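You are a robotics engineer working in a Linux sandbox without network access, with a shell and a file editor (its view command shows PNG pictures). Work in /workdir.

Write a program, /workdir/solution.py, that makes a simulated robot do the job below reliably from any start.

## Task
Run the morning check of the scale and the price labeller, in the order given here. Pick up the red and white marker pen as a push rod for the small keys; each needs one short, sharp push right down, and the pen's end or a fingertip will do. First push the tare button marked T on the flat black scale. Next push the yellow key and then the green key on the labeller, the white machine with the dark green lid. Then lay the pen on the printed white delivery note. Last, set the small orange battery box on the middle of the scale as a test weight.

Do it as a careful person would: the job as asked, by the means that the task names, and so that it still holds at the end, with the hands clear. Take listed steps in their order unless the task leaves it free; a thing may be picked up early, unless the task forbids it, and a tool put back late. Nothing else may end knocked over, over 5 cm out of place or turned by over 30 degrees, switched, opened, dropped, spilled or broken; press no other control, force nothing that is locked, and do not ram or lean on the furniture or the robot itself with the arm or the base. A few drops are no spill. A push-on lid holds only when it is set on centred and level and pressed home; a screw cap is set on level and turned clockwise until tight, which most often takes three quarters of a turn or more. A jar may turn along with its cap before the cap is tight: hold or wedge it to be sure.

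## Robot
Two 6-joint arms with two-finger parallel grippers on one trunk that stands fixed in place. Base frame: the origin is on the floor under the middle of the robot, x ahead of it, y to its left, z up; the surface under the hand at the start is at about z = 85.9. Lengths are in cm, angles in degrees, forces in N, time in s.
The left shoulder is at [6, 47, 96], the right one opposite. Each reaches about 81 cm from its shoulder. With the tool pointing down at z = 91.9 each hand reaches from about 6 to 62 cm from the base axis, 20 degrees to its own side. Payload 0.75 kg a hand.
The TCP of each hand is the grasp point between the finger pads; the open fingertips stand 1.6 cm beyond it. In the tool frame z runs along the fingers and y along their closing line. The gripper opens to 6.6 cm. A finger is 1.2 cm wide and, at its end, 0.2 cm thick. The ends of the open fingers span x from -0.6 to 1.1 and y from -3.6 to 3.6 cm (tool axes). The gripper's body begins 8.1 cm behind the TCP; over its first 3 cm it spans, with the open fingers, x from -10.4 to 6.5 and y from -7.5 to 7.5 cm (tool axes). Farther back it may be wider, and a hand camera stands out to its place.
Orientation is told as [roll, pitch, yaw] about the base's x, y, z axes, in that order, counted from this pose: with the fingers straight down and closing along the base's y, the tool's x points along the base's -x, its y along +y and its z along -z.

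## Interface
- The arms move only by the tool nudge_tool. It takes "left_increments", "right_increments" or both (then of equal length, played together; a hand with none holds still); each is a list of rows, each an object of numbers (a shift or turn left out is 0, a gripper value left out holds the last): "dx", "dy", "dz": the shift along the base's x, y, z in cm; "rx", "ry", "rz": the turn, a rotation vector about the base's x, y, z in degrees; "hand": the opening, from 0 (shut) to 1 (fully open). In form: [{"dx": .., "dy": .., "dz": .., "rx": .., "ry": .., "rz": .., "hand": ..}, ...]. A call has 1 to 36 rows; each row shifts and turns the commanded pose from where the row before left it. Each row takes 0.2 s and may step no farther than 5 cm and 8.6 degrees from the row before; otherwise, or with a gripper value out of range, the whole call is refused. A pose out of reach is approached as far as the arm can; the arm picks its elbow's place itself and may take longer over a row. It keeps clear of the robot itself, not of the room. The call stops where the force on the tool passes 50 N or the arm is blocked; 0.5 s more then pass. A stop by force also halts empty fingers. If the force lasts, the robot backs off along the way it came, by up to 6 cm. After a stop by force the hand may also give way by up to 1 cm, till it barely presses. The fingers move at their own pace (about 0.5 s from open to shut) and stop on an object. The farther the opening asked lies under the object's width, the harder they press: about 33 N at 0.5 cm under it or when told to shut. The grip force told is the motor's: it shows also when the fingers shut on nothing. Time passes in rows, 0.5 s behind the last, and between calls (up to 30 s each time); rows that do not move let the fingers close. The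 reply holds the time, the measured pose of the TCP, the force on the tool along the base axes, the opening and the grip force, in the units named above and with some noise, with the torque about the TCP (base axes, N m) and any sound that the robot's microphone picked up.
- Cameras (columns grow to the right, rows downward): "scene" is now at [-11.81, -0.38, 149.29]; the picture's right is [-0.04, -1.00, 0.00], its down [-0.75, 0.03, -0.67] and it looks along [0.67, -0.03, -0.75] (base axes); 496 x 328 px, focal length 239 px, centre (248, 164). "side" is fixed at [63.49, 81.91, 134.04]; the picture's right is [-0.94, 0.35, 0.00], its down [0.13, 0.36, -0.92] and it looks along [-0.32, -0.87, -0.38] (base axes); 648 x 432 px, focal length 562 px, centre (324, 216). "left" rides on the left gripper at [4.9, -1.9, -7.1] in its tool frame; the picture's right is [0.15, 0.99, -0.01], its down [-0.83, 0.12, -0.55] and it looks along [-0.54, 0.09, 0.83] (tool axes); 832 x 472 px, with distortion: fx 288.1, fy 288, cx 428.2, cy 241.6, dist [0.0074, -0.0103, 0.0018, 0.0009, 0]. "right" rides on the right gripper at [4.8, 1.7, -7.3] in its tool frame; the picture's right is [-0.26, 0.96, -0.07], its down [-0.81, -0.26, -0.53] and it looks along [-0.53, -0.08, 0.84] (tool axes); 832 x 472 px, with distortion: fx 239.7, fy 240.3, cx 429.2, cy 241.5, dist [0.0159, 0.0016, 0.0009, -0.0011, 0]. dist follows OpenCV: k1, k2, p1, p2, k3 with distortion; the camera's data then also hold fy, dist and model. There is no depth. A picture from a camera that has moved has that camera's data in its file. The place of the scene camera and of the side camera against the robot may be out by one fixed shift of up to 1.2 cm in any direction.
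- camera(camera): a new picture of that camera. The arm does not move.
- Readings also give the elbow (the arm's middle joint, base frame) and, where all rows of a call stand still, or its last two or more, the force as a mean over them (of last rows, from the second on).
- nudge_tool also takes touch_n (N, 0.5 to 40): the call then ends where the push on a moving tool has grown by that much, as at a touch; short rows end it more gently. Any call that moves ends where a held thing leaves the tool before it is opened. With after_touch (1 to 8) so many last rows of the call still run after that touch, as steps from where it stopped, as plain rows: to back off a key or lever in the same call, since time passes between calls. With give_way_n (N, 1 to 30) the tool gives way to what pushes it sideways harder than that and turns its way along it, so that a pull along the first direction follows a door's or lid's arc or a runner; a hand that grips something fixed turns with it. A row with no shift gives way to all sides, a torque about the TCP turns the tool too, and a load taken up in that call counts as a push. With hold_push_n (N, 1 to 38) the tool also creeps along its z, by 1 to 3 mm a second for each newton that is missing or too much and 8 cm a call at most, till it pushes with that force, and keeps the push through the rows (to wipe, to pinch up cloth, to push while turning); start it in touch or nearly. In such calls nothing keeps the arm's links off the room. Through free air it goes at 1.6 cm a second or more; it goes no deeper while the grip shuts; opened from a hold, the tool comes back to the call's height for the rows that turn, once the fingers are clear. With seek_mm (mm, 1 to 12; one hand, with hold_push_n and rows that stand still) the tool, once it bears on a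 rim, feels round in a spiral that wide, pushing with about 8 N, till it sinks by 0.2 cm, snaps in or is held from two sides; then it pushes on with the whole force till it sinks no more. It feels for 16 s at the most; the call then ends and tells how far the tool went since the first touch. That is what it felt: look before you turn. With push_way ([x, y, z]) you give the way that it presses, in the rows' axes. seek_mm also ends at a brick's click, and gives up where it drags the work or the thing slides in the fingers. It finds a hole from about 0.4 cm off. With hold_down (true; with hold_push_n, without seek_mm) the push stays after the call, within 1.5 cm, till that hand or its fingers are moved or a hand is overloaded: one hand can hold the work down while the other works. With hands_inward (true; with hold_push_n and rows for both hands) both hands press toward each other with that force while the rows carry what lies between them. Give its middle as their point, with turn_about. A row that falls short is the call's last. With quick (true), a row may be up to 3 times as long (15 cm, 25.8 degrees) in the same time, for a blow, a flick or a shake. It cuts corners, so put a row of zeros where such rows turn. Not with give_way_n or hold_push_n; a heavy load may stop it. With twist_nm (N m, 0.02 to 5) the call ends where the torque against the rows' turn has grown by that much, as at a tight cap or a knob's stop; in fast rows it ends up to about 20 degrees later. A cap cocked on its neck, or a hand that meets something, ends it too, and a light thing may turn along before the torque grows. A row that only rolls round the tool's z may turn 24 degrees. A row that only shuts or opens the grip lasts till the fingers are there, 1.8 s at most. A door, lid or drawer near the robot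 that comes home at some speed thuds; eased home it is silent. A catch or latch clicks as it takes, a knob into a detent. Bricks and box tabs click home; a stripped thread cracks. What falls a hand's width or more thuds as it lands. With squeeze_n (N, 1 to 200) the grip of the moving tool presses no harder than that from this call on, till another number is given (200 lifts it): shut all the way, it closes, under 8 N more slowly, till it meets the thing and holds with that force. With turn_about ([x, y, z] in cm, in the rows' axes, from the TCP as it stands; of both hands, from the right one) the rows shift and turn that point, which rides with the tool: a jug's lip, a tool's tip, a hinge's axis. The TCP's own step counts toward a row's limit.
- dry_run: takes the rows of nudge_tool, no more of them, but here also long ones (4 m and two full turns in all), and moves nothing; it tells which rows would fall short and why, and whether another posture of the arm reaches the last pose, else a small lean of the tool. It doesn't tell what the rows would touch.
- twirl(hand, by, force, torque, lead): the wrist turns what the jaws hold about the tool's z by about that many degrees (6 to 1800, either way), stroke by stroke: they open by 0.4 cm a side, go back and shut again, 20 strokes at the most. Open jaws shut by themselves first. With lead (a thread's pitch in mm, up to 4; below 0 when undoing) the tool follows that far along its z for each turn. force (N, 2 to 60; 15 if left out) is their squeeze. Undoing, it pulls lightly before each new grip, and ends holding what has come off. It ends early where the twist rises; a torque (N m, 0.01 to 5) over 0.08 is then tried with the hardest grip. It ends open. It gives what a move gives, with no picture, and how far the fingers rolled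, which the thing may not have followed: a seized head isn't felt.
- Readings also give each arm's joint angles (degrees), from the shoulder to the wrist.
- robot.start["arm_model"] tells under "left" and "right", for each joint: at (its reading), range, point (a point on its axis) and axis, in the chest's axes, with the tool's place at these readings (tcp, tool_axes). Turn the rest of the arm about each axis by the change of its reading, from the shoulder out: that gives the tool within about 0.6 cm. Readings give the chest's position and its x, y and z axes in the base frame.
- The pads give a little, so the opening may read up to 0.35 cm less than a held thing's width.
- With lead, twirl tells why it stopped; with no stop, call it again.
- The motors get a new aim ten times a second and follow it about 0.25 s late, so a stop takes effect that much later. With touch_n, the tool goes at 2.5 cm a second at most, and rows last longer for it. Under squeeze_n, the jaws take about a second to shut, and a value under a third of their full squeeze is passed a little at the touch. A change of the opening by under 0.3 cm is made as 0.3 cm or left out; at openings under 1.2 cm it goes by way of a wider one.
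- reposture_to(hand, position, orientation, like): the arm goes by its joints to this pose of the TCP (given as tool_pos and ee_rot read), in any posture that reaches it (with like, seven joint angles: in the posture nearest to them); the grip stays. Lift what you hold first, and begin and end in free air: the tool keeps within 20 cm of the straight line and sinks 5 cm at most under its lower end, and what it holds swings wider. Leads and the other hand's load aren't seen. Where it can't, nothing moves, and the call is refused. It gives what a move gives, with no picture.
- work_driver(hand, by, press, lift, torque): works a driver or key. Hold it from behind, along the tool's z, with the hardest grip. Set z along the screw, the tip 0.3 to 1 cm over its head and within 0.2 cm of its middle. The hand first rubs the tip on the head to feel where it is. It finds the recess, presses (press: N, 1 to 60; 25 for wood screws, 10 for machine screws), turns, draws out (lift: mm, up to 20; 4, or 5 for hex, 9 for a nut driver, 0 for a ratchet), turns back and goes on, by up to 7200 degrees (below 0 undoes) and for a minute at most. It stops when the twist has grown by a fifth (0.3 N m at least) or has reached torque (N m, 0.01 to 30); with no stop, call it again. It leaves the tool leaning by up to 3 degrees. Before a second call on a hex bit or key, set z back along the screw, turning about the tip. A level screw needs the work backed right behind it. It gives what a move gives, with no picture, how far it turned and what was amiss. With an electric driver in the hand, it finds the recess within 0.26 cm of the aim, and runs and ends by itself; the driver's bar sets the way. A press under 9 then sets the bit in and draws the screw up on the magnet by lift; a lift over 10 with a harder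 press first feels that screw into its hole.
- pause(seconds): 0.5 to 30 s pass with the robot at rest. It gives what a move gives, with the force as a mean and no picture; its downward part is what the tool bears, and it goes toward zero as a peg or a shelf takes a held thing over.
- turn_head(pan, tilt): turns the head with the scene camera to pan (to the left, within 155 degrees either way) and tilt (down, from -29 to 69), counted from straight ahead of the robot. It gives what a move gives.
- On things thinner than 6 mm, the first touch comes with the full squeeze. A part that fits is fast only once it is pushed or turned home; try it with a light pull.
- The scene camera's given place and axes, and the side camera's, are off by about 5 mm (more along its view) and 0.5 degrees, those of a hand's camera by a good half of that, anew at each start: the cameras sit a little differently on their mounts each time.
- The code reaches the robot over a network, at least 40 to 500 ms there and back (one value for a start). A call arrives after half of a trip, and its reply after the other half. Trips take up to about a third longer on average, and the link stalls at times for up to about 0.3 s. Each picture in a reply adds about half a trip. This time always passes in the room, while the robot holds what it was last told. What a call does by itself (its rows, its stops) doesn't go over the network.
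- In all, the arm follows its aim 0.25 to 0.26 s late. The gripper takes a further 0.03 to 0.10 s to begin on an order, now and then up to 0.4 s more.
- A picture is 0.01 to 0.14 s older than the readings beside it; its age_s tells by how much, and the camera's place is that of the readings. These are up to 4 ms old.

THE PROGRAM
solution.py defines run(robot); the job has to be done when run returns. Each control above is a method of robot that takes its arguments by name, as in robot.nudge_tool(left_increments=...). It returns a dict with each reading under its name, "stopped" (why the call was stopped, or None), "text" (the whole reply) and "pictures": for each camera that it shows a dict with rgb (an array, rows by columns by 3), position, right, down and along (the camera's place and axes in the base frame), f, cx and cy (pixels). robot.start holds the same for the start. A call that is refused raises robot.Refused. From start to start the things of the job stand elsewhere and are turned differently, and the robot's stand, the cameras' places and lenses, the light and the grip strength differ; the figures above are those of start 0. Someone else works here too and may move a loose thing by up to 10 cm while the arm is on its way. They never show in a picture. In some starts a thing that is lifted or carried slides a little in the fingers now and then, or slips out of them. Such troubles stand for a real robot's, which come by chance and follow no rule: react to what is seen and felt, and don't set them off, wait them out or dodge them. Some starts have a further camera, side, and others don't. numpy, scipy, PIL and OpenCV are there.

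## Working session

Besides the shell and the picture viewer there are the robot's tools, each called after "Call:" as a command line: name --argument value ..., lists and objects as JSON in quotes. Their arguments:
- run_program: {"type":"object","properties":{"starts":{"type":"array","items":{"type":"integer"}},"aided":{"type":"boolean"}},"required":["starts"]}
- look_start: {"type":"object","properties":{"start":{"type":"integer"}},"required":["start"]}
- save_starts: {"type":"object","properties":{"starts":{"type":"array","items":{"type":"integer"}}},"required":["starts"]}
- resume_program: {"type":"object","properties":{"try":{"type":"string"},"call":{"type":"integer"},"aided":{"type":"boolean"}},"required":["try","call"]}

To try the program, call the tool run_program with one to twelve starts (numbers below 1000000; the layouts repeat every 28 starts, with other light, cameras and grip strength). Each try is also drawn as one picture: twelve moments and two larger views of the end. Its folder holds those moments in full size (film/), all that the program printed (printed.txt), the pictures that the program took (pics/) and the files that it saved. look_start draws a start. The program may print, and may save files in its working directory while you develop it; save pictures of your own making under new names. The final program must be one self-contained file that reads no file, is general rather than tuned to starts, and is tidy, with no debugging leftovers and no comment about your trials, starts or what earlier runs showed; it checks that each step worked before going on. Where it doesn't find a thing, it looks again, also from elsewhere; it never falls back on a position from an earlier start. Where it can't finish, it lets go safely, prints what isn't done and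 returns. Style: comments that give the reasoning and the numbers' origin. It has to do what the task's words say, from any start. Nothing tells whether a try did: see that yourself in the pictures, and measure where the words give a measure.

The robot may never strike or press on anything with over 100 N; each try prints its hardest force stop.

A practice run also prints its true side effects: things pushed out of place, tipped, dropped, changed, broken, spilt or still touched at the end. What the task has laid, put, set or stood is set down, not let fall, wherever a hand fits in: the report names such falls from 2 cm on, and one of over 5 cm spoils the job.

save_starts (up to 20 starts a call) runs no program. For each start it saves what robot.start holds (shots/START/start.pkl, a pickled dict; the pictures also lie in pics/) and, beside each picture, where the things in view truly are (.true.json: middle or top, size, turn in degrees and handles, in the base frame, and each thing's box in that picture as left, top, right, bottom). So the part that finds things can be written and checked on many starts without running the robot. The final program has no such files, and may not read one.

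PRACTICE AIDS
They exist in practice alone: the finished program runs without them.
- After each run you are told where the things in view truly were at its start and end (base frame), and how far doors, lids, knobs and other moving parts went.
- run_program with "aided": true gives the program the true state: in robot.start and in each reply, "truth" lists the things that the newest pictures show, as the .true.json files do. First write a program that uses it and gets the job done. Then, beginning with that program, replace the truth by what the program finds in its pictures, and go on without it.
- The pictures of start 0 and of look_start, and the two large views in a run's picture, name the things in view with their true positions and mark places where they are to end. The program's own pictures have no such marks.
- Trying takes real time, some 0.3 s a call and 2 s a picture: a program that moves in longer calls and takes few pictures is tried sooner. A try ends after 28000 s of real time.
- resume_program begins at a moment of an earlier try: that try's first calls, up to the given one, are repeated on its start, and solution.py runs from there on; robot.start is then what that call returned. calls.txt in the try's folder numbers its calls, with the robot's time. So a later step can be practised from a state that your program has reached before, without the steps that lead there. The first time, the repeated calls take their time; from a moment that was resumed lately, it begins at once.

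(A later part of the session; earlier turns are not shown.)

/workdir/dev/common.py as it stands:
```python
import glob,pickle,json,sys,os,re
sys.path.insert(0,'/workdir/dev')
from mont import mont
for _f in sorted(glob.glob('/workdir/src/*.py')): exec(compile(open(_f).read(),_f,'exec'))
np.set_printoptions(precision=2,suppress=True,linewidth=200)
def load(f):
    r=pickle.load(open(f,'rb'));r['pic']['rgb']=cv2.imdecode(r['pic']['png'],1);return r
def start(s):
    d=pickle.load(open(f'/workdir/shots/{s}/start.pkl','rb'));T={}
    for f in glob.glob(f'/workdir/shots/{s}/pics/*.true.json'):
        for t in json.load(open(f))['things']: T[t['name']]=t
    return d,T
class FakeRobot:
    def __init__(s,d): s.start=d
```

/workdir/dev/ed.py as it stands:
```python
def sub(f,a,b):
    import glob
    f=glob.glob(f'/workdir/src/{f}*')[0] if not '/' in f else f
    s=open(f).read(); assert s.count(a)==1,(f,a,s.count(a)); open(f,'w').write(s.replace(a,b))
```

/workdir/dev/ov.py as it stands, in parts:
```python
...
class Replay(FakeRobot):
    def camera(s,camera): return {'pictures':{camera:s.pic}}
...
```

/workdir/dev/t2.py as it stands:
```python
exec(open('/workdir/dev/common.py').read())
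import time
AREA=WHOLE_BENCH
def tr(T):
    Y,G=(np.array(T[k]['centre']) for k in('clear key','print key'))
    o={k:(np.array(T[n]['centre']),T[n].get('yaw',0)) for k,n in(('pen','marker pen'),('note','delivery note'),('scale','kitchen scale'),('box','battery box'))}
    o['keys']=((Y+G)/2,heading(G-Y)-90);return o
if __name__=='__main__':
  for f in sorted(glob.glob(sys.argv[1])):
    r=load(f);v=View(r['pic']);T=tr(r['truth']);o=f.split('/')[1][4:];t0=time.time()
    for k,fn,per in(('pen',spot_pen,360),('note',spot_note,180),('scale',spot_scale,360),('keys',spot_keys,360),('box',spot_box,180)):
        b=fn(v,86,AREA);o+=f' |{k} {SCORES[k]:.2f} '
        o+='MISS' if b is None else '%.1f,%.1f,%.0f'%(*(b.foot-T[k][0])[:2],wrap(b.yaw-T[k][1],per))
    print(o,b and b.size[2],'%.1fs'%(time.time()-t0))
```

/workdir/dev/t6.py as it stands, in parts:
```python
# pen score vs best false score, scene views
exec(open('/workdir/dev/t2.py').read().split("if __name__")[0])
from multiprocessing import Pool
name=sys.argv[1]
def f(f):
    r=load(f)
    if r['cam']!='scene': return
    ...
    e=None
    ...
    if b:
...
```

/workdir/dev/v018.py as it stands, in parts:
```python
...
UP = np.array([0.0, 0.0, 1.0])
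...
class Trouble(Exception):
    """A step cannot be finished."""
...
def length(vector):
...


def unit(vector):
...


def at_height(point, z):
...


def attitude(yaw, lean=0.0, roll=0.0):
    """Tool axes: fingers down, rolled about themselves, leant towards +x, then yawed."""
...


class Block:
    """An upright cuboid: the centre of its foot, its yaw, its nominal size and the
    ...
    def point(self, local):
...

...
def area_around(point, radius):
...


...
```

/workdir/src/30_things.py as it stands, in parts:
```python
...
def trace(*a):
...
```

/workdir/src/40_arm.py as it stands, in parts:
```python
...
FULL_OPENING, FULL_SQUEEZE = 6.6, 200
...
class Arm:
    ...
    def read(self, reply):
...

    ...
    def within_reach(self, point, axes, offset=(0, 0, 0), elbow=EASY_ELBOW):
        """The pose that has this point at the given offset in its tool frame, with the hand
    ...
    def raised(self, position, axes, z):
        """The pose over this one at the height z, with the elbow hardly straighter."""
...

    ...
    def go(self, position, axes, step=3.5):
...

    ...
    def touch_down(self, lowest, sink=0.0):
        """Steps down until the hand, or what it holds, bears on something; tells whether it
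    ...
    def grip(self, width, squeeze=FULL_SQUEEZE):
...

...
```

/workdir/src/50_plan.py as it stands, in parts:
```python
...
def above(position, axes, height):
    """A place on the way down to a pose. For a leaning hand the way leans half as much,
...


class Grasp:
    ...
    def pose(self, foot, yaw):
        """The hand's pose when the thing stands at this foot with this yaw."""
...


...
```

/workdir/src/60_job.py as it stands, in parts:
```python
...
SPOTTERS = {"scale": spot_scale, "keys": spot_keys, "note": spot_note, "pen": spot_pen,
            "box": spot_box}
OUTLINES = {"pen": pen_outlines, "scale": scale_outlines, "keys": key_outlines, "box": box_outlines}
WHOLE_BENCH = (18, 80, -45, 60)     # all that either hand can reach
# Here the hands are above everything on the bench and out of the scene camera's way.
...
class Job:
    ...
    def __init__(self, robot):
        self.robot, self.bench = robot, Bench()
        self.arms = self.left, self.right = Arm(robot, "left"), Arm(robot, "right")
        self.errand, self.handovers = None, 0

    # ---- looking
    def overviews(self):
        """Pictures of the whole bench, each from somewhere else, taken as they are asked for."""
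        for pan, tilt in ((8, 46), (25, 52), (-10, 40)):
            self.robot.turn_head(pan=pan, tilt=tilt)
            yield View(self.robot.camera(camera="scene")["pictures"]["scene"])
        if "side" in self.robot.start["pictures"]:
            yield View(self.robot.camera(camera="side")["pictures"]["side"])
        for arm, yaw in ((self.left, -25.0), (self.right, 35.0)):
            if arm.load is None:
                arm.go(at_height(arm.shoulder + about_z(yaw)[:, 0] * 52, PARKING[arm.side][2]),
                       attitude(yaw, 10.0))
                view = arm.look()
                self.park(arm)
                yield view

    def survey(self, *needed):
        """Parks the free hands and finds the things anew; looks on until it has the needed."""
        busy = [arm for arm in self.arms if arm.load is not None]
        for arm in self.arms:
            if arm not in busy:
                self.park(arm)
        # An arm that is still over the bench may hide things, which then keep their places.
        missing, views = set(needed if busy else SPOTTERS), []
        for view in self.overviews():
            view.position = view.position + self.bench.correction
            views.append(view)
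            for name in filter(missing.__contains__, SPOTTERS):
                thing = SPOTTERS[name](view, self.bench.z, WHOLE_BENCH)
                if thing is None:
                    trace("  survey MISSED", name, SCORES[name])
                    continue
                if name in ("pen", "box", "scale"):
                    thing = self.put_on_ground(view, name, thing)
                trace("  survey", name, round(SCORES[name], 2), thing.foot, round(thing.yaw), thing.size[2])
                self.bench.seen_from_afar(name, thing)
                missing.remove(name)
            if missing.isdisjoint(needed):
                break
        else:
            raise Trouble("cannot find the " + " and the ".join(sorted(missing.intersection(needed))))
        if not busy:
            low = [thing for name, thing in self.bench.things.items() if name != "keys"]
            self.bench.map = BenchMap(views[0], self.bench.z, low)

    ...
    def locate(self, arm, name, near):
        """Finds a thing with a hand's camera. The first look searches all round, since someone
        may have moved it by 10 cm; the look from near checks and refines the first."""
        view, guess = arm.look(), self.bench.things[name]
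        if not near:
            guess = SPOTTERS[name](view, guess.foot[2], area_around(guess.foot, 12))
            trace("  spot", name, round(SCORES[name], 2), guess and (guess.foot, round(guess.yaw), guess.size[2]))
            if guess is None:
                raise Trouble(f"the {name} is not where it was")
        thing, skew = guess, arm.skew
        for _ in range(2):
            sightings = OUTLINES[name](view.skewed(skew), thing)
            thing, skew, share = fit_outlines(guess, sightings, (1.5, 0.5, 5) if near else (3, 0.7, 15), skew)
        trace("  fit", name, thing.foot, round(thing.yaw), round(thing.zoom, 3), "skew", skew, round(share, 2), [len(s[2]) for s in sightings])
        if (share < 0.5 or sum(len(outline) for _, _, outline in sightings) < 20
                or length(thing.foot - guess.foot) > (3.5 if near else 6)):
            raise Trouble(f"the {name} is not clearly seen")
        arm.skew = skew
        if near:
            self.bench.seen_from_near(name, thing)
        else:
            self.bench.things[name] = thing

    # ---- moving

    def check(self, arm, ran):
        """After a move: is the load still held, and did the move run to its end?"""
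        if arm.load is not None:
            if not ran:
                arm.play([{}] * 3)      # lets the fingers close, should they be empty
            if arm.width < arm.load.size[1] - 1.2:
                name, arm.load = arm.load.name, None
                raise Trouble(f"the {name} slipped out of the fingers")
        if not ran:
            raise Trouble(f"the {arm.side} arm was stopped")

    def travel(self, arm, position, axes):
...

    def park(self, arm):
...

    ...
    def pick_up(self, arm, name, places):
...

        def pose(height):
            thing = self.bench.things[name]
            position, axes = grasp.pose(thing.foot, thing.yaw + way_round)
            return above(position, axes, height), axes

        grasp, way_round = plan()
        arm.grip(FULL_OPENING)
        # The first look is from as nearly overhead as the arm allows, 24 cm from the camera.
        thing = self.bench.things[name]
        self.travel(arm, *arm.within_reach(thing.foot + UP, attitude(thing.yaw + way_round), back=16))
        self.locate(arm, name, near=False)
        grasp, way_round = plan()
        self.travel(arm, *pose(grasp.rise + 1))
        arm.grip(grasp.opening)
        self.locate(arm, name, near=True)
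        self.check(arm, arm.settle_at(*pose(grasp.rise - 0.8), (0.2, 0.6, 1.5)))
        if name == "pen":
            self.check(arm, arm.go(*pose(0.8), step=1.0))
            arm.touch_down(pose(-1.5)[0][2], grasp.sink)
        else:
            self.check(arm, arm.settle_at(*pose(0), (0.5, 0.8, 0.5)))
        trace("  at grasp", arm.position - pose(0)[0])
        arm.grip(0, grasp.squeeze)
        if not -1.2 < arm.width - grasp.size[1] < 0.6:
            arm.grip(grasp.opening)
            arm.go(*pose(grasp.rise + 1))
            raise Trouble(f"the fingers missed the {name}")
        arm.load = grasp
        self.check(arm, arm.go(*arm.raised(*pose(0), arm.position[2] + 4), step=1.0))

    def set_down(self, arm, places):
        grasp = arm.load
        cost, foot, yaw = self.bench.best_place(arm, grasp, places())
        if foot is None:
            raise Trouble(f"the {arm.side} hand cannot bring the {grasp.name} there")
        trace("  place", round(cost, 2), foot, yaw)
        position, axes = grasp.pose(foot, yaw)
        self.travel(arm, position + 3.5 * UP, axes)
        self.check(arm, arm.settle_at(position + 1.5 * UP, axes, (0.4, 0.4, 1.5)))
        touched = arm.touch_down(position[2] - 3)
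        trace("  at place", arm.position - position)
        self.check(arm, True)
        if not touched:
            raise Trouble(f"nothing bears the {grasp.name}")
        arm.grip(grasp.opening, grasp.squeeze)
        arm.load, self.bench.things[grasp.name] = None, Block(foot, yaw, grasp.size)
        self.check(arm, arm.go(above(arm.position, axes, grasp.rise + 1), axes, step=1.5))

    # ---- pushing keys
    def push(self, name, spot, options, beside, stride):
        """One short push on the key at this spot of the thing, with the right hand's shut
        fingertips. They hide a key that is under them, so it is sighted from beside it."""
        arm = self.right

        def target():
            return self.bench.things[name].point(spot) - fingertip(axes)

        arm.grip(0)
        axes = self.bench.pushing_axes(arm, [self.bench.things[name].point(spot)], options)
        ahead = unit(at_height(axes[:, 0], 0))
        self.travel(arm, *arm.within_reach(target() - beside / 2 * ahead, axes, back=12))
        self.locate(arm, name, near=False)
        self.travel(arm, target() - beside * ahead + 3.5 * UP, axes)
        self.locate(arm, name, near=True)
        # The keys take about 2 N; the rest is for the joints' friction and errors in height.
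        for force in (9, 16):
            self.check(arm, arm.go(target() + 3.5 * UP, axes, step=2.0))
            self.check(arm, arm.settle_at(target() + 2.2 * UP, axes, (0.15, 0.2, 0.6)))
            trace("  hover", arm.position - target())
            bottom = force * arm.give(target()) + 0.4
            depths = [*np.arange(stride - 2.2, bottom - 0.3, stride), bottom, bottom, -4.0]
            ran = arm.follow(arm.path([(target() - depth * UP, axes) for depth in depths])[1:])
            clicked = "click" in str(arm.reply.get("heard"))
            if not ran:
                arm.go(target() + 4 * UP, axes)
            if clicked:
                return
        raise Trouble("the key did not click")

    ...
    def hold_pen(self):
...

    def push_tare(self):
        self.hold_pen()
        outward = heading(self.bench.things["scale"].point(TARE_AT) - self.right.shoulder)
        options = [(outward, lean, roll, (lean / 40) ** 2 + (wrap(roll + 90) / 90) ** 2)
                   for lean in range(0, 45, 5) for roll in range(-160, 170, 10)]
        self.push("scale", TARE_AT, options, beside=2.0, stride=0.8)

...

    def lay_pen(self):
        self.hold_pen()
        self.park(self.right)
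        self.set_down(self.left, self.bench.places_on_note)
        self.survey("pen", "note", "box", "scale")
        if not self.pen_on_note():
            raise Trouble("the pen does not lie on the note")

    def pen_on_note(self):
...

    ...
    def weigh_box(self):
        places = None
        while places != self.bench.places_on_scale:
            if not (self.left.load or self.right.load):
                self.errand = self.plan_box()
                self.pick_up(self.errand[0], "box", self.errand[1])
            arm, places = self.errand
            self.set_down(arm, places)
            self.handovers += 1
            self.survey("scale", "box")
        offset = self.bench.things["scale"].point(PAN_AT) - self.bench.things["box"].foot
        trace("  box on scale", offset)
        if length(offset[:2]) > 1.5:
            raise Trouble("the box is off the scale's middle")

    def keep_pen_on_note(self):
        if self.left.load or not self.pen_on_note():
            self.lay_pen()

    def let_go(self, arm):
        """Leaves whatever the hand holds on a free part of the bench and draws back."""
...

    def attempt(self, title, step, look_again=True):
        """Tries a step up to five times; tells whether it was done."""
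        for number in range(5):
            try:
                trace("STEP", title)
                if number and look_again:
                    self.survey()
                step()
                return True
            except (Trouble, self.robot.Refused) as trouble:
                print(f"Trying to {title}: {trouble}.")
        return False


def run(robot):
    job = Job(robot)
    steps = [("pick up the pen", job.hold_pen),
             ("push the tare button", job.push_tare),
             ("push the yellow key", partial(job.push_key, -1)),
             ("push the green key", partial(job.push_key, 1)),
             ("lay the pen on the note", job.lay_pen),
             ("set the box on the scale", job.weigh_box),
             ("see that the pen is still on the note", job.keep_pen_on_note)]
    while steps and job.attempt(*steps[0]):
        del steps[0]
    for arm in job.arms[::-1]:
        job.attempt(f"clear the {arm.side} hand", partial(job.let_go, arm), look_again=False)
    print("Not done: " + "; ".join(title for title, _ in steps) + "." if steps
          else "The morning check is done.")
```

```bash
cd /workdir && python - <<'E'
exec(open('dev/ed.py').read())
sub('60','WHOLE_BENCH = (18, 80, -45, 60) ','WHOLE_BENCH = (18, 80, -55, 60) ')
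sub('60','''        self.errand, self.handovers = None, 0
''','''        self.errand, self.handovers, self.slides = None, 0, 0
        self.facing = {}    # the yaws of things whose ends a later picture might mix up
        self.aside = 0      # moves every viewpoint a little from one attempt to the next
''')
sub('60','''            self.robot.turn_head(pan=pan, tilt=tilt)
''','''            self.robot.turn_head(pan=pan + 3 * self.aside, tilt=tilt)
''')
sub('60','''    def survey(self, *needed):
        """Parks the free hands and finds the things anew; looks on until it has the needed."""
        busy = [arm for arm in self.arms if arm.load is not None]
        for arm in self.arms:
            if arm not in busy:
                self.park(arm)
        # An arm that is still over the bench may hide things, which then keep their places.
        missing, views = set(needed if busy else SPOTTERS), []
''','''    def spot(self, view, name, z, area):
        options = {"yaws": self.facing[name] + np.arange(-60, 61, 4)} if name in self.facing else {}
        return SPOTTERS[name](view, z, area, **options)

    def survey(self, *needed):
        """Parks the free hands and finds the things anew; looks on until it has the needed."""
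        held = {arm.load.name for arm in self.arms if arm.load}
        for arm in self.arms:
            if not arm.load:
                self.park(arm)
        # An arm that is still over the bench may hide things, which then keep their places.
        missing, views = set(needed if held else SPOTTERS) - held, []
''')
sub('60','thing = SPOTTERS[name](view, self.bench.z, WHOLE_BENCH)','thing = self.spot(view, name, self.bench.z, WHOLE_BENCH)')
sub('60','        if not busy:\n','        if not held:\n')
sub('60','guess = SPOTTERS[name](view, guess.foot[2], area_around(guess.foot, 12))','guess = self.spot(view, name, guess.foot[2], area_around(guess.foot, 12))')
sub('60','''        if (share < 0.5 or sum(len(outline) for _, _, outline in sightings) < 20
                or length(thing.foot - guess.foot) > (3.5 if near else 6)):
''','''        # A key must itself be in the last picture, so that no other spot gets pushed.
        evidence = (min if near and name in ("scale", "keys") else sum)(
            len(outline) for _, _, outline in sightings)
        if share < 0.5 or evidence < 15 or length(thing.foot - guess.foot) > (3.5 if near else 6):
''')
sub('60','''            if arm.width < arm.load.size[1] - 1.2:
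''','''            if arm.width < arm.load.size[1] / 3:
''')
sub('60','''        # The first look is from as nearly overhead as the arm allows, 24 cm from the camera.
        thing = self.bench.things[name]
        self.travel(arm, *arm.within_reach(thing.foot + UP, attitude(thing.yaw + way_round), back=16))
        self.locate(arm, name, near=False)
''','''        thing = self.bench.things[name]
        self.first_look(arm, name, thing.foot + UP, attitude(thing.yaw + way_round))
''')
sub('60','''        ahead = unit(at_height(axes[:, 0], 0))
        self.travel(arm, *arm.within_reach(target() - beside / 2 * ahead, axes, back=12))
        self.locate(arm, name, near=False)
        self.travel(arm, target() - beside * ahead + 3.5 * UP, axes)
''','''        self.first_look(arm, name, self.bench.things[name].point(spot), axes)
        sideways = (beside + 0.3 * self.aside) * unit(at_height(axes[:, 0], 0))
        self.travel(arm, target() - sideways + (3.5 + abs(self.aside)) * UP, axes)
''')
sub('60','''    # ---- moving
''','''    def first_look(self, arm, name, point, axes):
        """Finds a thing from 16 cm off. The point is brought between the open fingers in the
        picture, or midway between the shut fingers and the picture's upper edge."""
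        offset = np.array([-4.0 if arm.width > 3 else -1.0, 1.5 * self.aside, 16.0 + abs(self.aside)])
        self.travel(arm, *arm.within_reach(point, axes, offset))
        self.locate(arm, name, near=False)

    # ---- moving
''')
sub('60','''        arm.grip(0, grasp.squeeze)
        if not -1.2 < arm.width - grasp.size[1] < 0.6:
            arm.grip(grasp.opening)
            arm.go(*pose(grasp.rise + 1))
            raise Trouble(f"the fingers missed the {name}")
        arm.load = grasp
        self.check(arm, arm.go(*arm.raised(*pose(0), arm.position[2] + 4), step=1.0))
''','''        arm.grip(0, min(grasp.squeeze + self.slides, FULL_SQUEEZE))
        width = arm.width
        if not -1.2 < width - grasp.size[1] < 0.6:
            self.release(arm, grasp)
            raise Trouble(f"the fingers missed the {name}")
        arm.load = grasp
        self.facing.pop(name, None)
        self.check(arm, arm.go(*arm.raised(*pose(0), arm.position[2] + 4), step=1.0))
        # A firm grip settles by up to 0.3 cm. More shows that only the fingers' narrow ends
        # still hold the box; it is then put back and taken anew, a newton harder.
        if name == "box" and arm.width < width - 0.5 and self.slides < 2:
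            self.slides += 1
            arm.touch_down(pose(-2)[0][2])
            self.release(arm, grasp)
            raise Trouble("the box slid in the fingers")
''')
sub('60','''        arm.grip(grasp.opening, grasp.squeeze)
        arm.load, self.bench.things[grasp.name] = None, Block(foot, yaw, grasp.size)
        self.check(arm, arm.go(above(arm.position, axes, grasp.rise + 1), axes, step=1.5))
''','''        self.bench.things[grasp.name] = Block(foot, yaw, grasp.size)
        self.release(arm, grasp)

    def release(self, arm, grasp):
        arm.grip(grasp.opening, grasp.squeeze)
        arm.load = None
        self.check(arm, arm.go(above(arm.position, arm.axes, grasp.rise + 1), arm.axes, step=1.5))
''')
sub('60','''        self.hold_pen()
        outward =''','''        self.hold_pen()
        # The hand's camera may show just one corner of the scale, and they are all alike.
        self.facing["scale"] = self.bench.things["scale"].yaw
        outward =''')
sub('60','''        self.set_down(self.left, self.bench.places_on_note)
''','''        self.set_down(self.left, self.bench.places_on_note)
        # From afar the white barrel does not show on the paper.
        self.facing["pen"] = self.bench.things["pen"].yaw
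''')
sub('60','if length(offset[:2]) > 1.5:','if length(offset[:2]) > 2:')
sub('60','''    def attempt(self, title, step, look_again=True):
        """Tries a step up to five times; tells whether it was done."""
        for number in range(5):
            try:
                trace("STEP", title)
                if number and look_again:
                    self.survey()
''','''    def attempt(self, title, step, thing=None):
        """Tries a step up to five times, after a failure with a new search for the thing
        named; tells whether it was done."""
        for self.aside in (0, 1, -1, 2, -2):
            try:
                trace("STEP", title)
                if self.aside and thing:
                    self.survey(thing)
''')
sub('60','''job.push_tare),''','''job.push_tare, "scale"),''')
sub('60','''partial(job.push_key, -1)),''','''partial(job.push_key, -1), "keys"),''')
sub('60','''partial(job.push_key, 1)),''','''partial(job.push_key, 1), "keys"),''')
sub('60','''job.weigh_box),''','''job.weigh_box, "box"),''')
E
./mk; python dev/t2.py 'runs/019*/v001.pkl'; python dev/t6.py box 'runs/019_start117/v01[68].pkl'
```

```text
start114 |pen 0.68 0.1,-0.3,-2 |note 0.94 -0.2,0.1,0 |scale 0.45 -0.7,0.9,3 |keys 0.28 -1.0,0.5,1 |box 0.88 0.2,0.2,3 4.0 8.7s
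start115 |pen 0.80 1.0,2.0,-1 |note 0.76 1.3,2.0,-1 |scale 0.68 0.3,1.1,2 |keys 0.48 0.9,0.9,4 |box 0.93 0.8,1.5,-1 4.0 8.5s
start116 |pen 0.67 1.4,1.0,-2 |note 0.71 1.3,0.5,-1 |scale 0.63 0.7,-0.6,-1 |keys 0.89 1.1,-0.4,-1 |box 0.87 0.9,0.1,0 4.0 8.6s
start117 |pen 0.78 1.3,-0.6,-2 |note 0.79 1.5,0.0,-2 |scale 0.68 1.3,-1.6,2 |keys 0.49 1.9,-1.0,5 |box 0.91 1.7,-0.6,1 4.0 8.9s
start118 |pen 0.62 -0.4,1.0,0 |note 0.90 -0.2,0.9,-1 |scale 0.56 -1.2,1.1,2 |keys 0.81 -1.3,0.6,-1 |box 0.84 -0.3,1.0,2 4.0 9.0s
start120 |pen 0.86 -0.2,0.9,0 |note 0.87 0.0,0.4,1 |scale 0.63 -0.6,0.8,0 |keys 0.72 -0.9,0.6,-0 |box 0.93 -0.2,0.7,1 4.0 8.4s
start121 |pen 0.60 1.6,1.4,0 |note 0.77 1.6,1.9,-1 |scale 0.66 1.4,1.1,0 |keys 0.33 1.6,1.2,2 |box 0.92 1.4,1.5,-1 4.0 8.5s
start122 |pen 0.68 1.6,0.1,2 |note 0.86 1.8,0.2,0 |scale 0.63 1.1,-0.1,-1 |keys 0.62 1.3,-0.3,-1 |box 0.88 1.9,0.1,-3 4.0 8.1s
start123 |pen 0.74 -0.6,0.1,0 |note 0.68 -0.8,0.3,1 |scale 0.56 -1.2,-0.1,2 |keys 0.45 -0.9,0.0,0 |box 0.88 -0.5,0.0,-0 4.0 8.3s
start124 |pen 0.77 0.4,0.0,0 |note 0.76 0.4,-0.4,-1 |scale 0.69 -0.0,-1.0,0 |keys 0.88 0.1,-0.8,-2 |box 0.92 0.1,-0.4,-1 4.0 8.6s
start126 |pen 0.84 -0.8,-0.9,0 |note 0.92 -0.9,-1.4,-1 |scale 0.59 -1.3,-1.1,2 |keys 0.70 -1.4,-1.0,1 |box 0.83 -0.7,-1.1,-1 4.0 8.7s
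start127 |pen 0.76 1.3,0.0,-2 |note 0.87 1.2,0.0,1 |scale 0.61 0.1,0.0,1 |keys 0.73 0.5,-0.3,0 |box 0.88 0.8,-0.1,-0 4.0 9.0s
019_start117/v016 0.91/0.55 (([ 1.1, -1.9]), 34) | 019_start117/v018 0.91/0.55 (([ 1.1, -1.9]), 34)
```

```bash
cd /workdir && python - <<'E'
exec(open('dev/ed.py').read())
sub('60','''        options = {"yaws": self.facing[name] + np.arange(-60, 61, 4)} if name in self.facing else {}
        return SPOTTERS[name](view, z, area, **options)
''','''        """Looks for a thing first facing as it is known to, and then turned any way."""
        search = partial(SPOTTERS[name], view, z, area)
        return (name in self.facing and search(self.facing[name] + np.arange(-60, 61, 4))) or search()
''')
sub('60','''    def lay_pen(self):
        self.hold_pen()
''','''    def lay_pen(self):
        if "pen" in self.facing and self.pen_on_note():     # laid already, and still there
            return
        self.hold_pen()
''')
sub('60','self.survey("pen", "note", "box", "scale")','self.survey("pen")')
sub('60','''    def keep_pen_on_note(self):
        if self.left.load or not self.pen_on_note():
            self.lay_pen()

''','')
sub('60','job.keep_pen_on_note)]','job.lay_pen, "pen")]')
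sub('60','job.lay_pen),','job.lay_pen, "pen"),')
sub('60',', look_again=False)',')')
E
./mk
```

```text
(no output)
```

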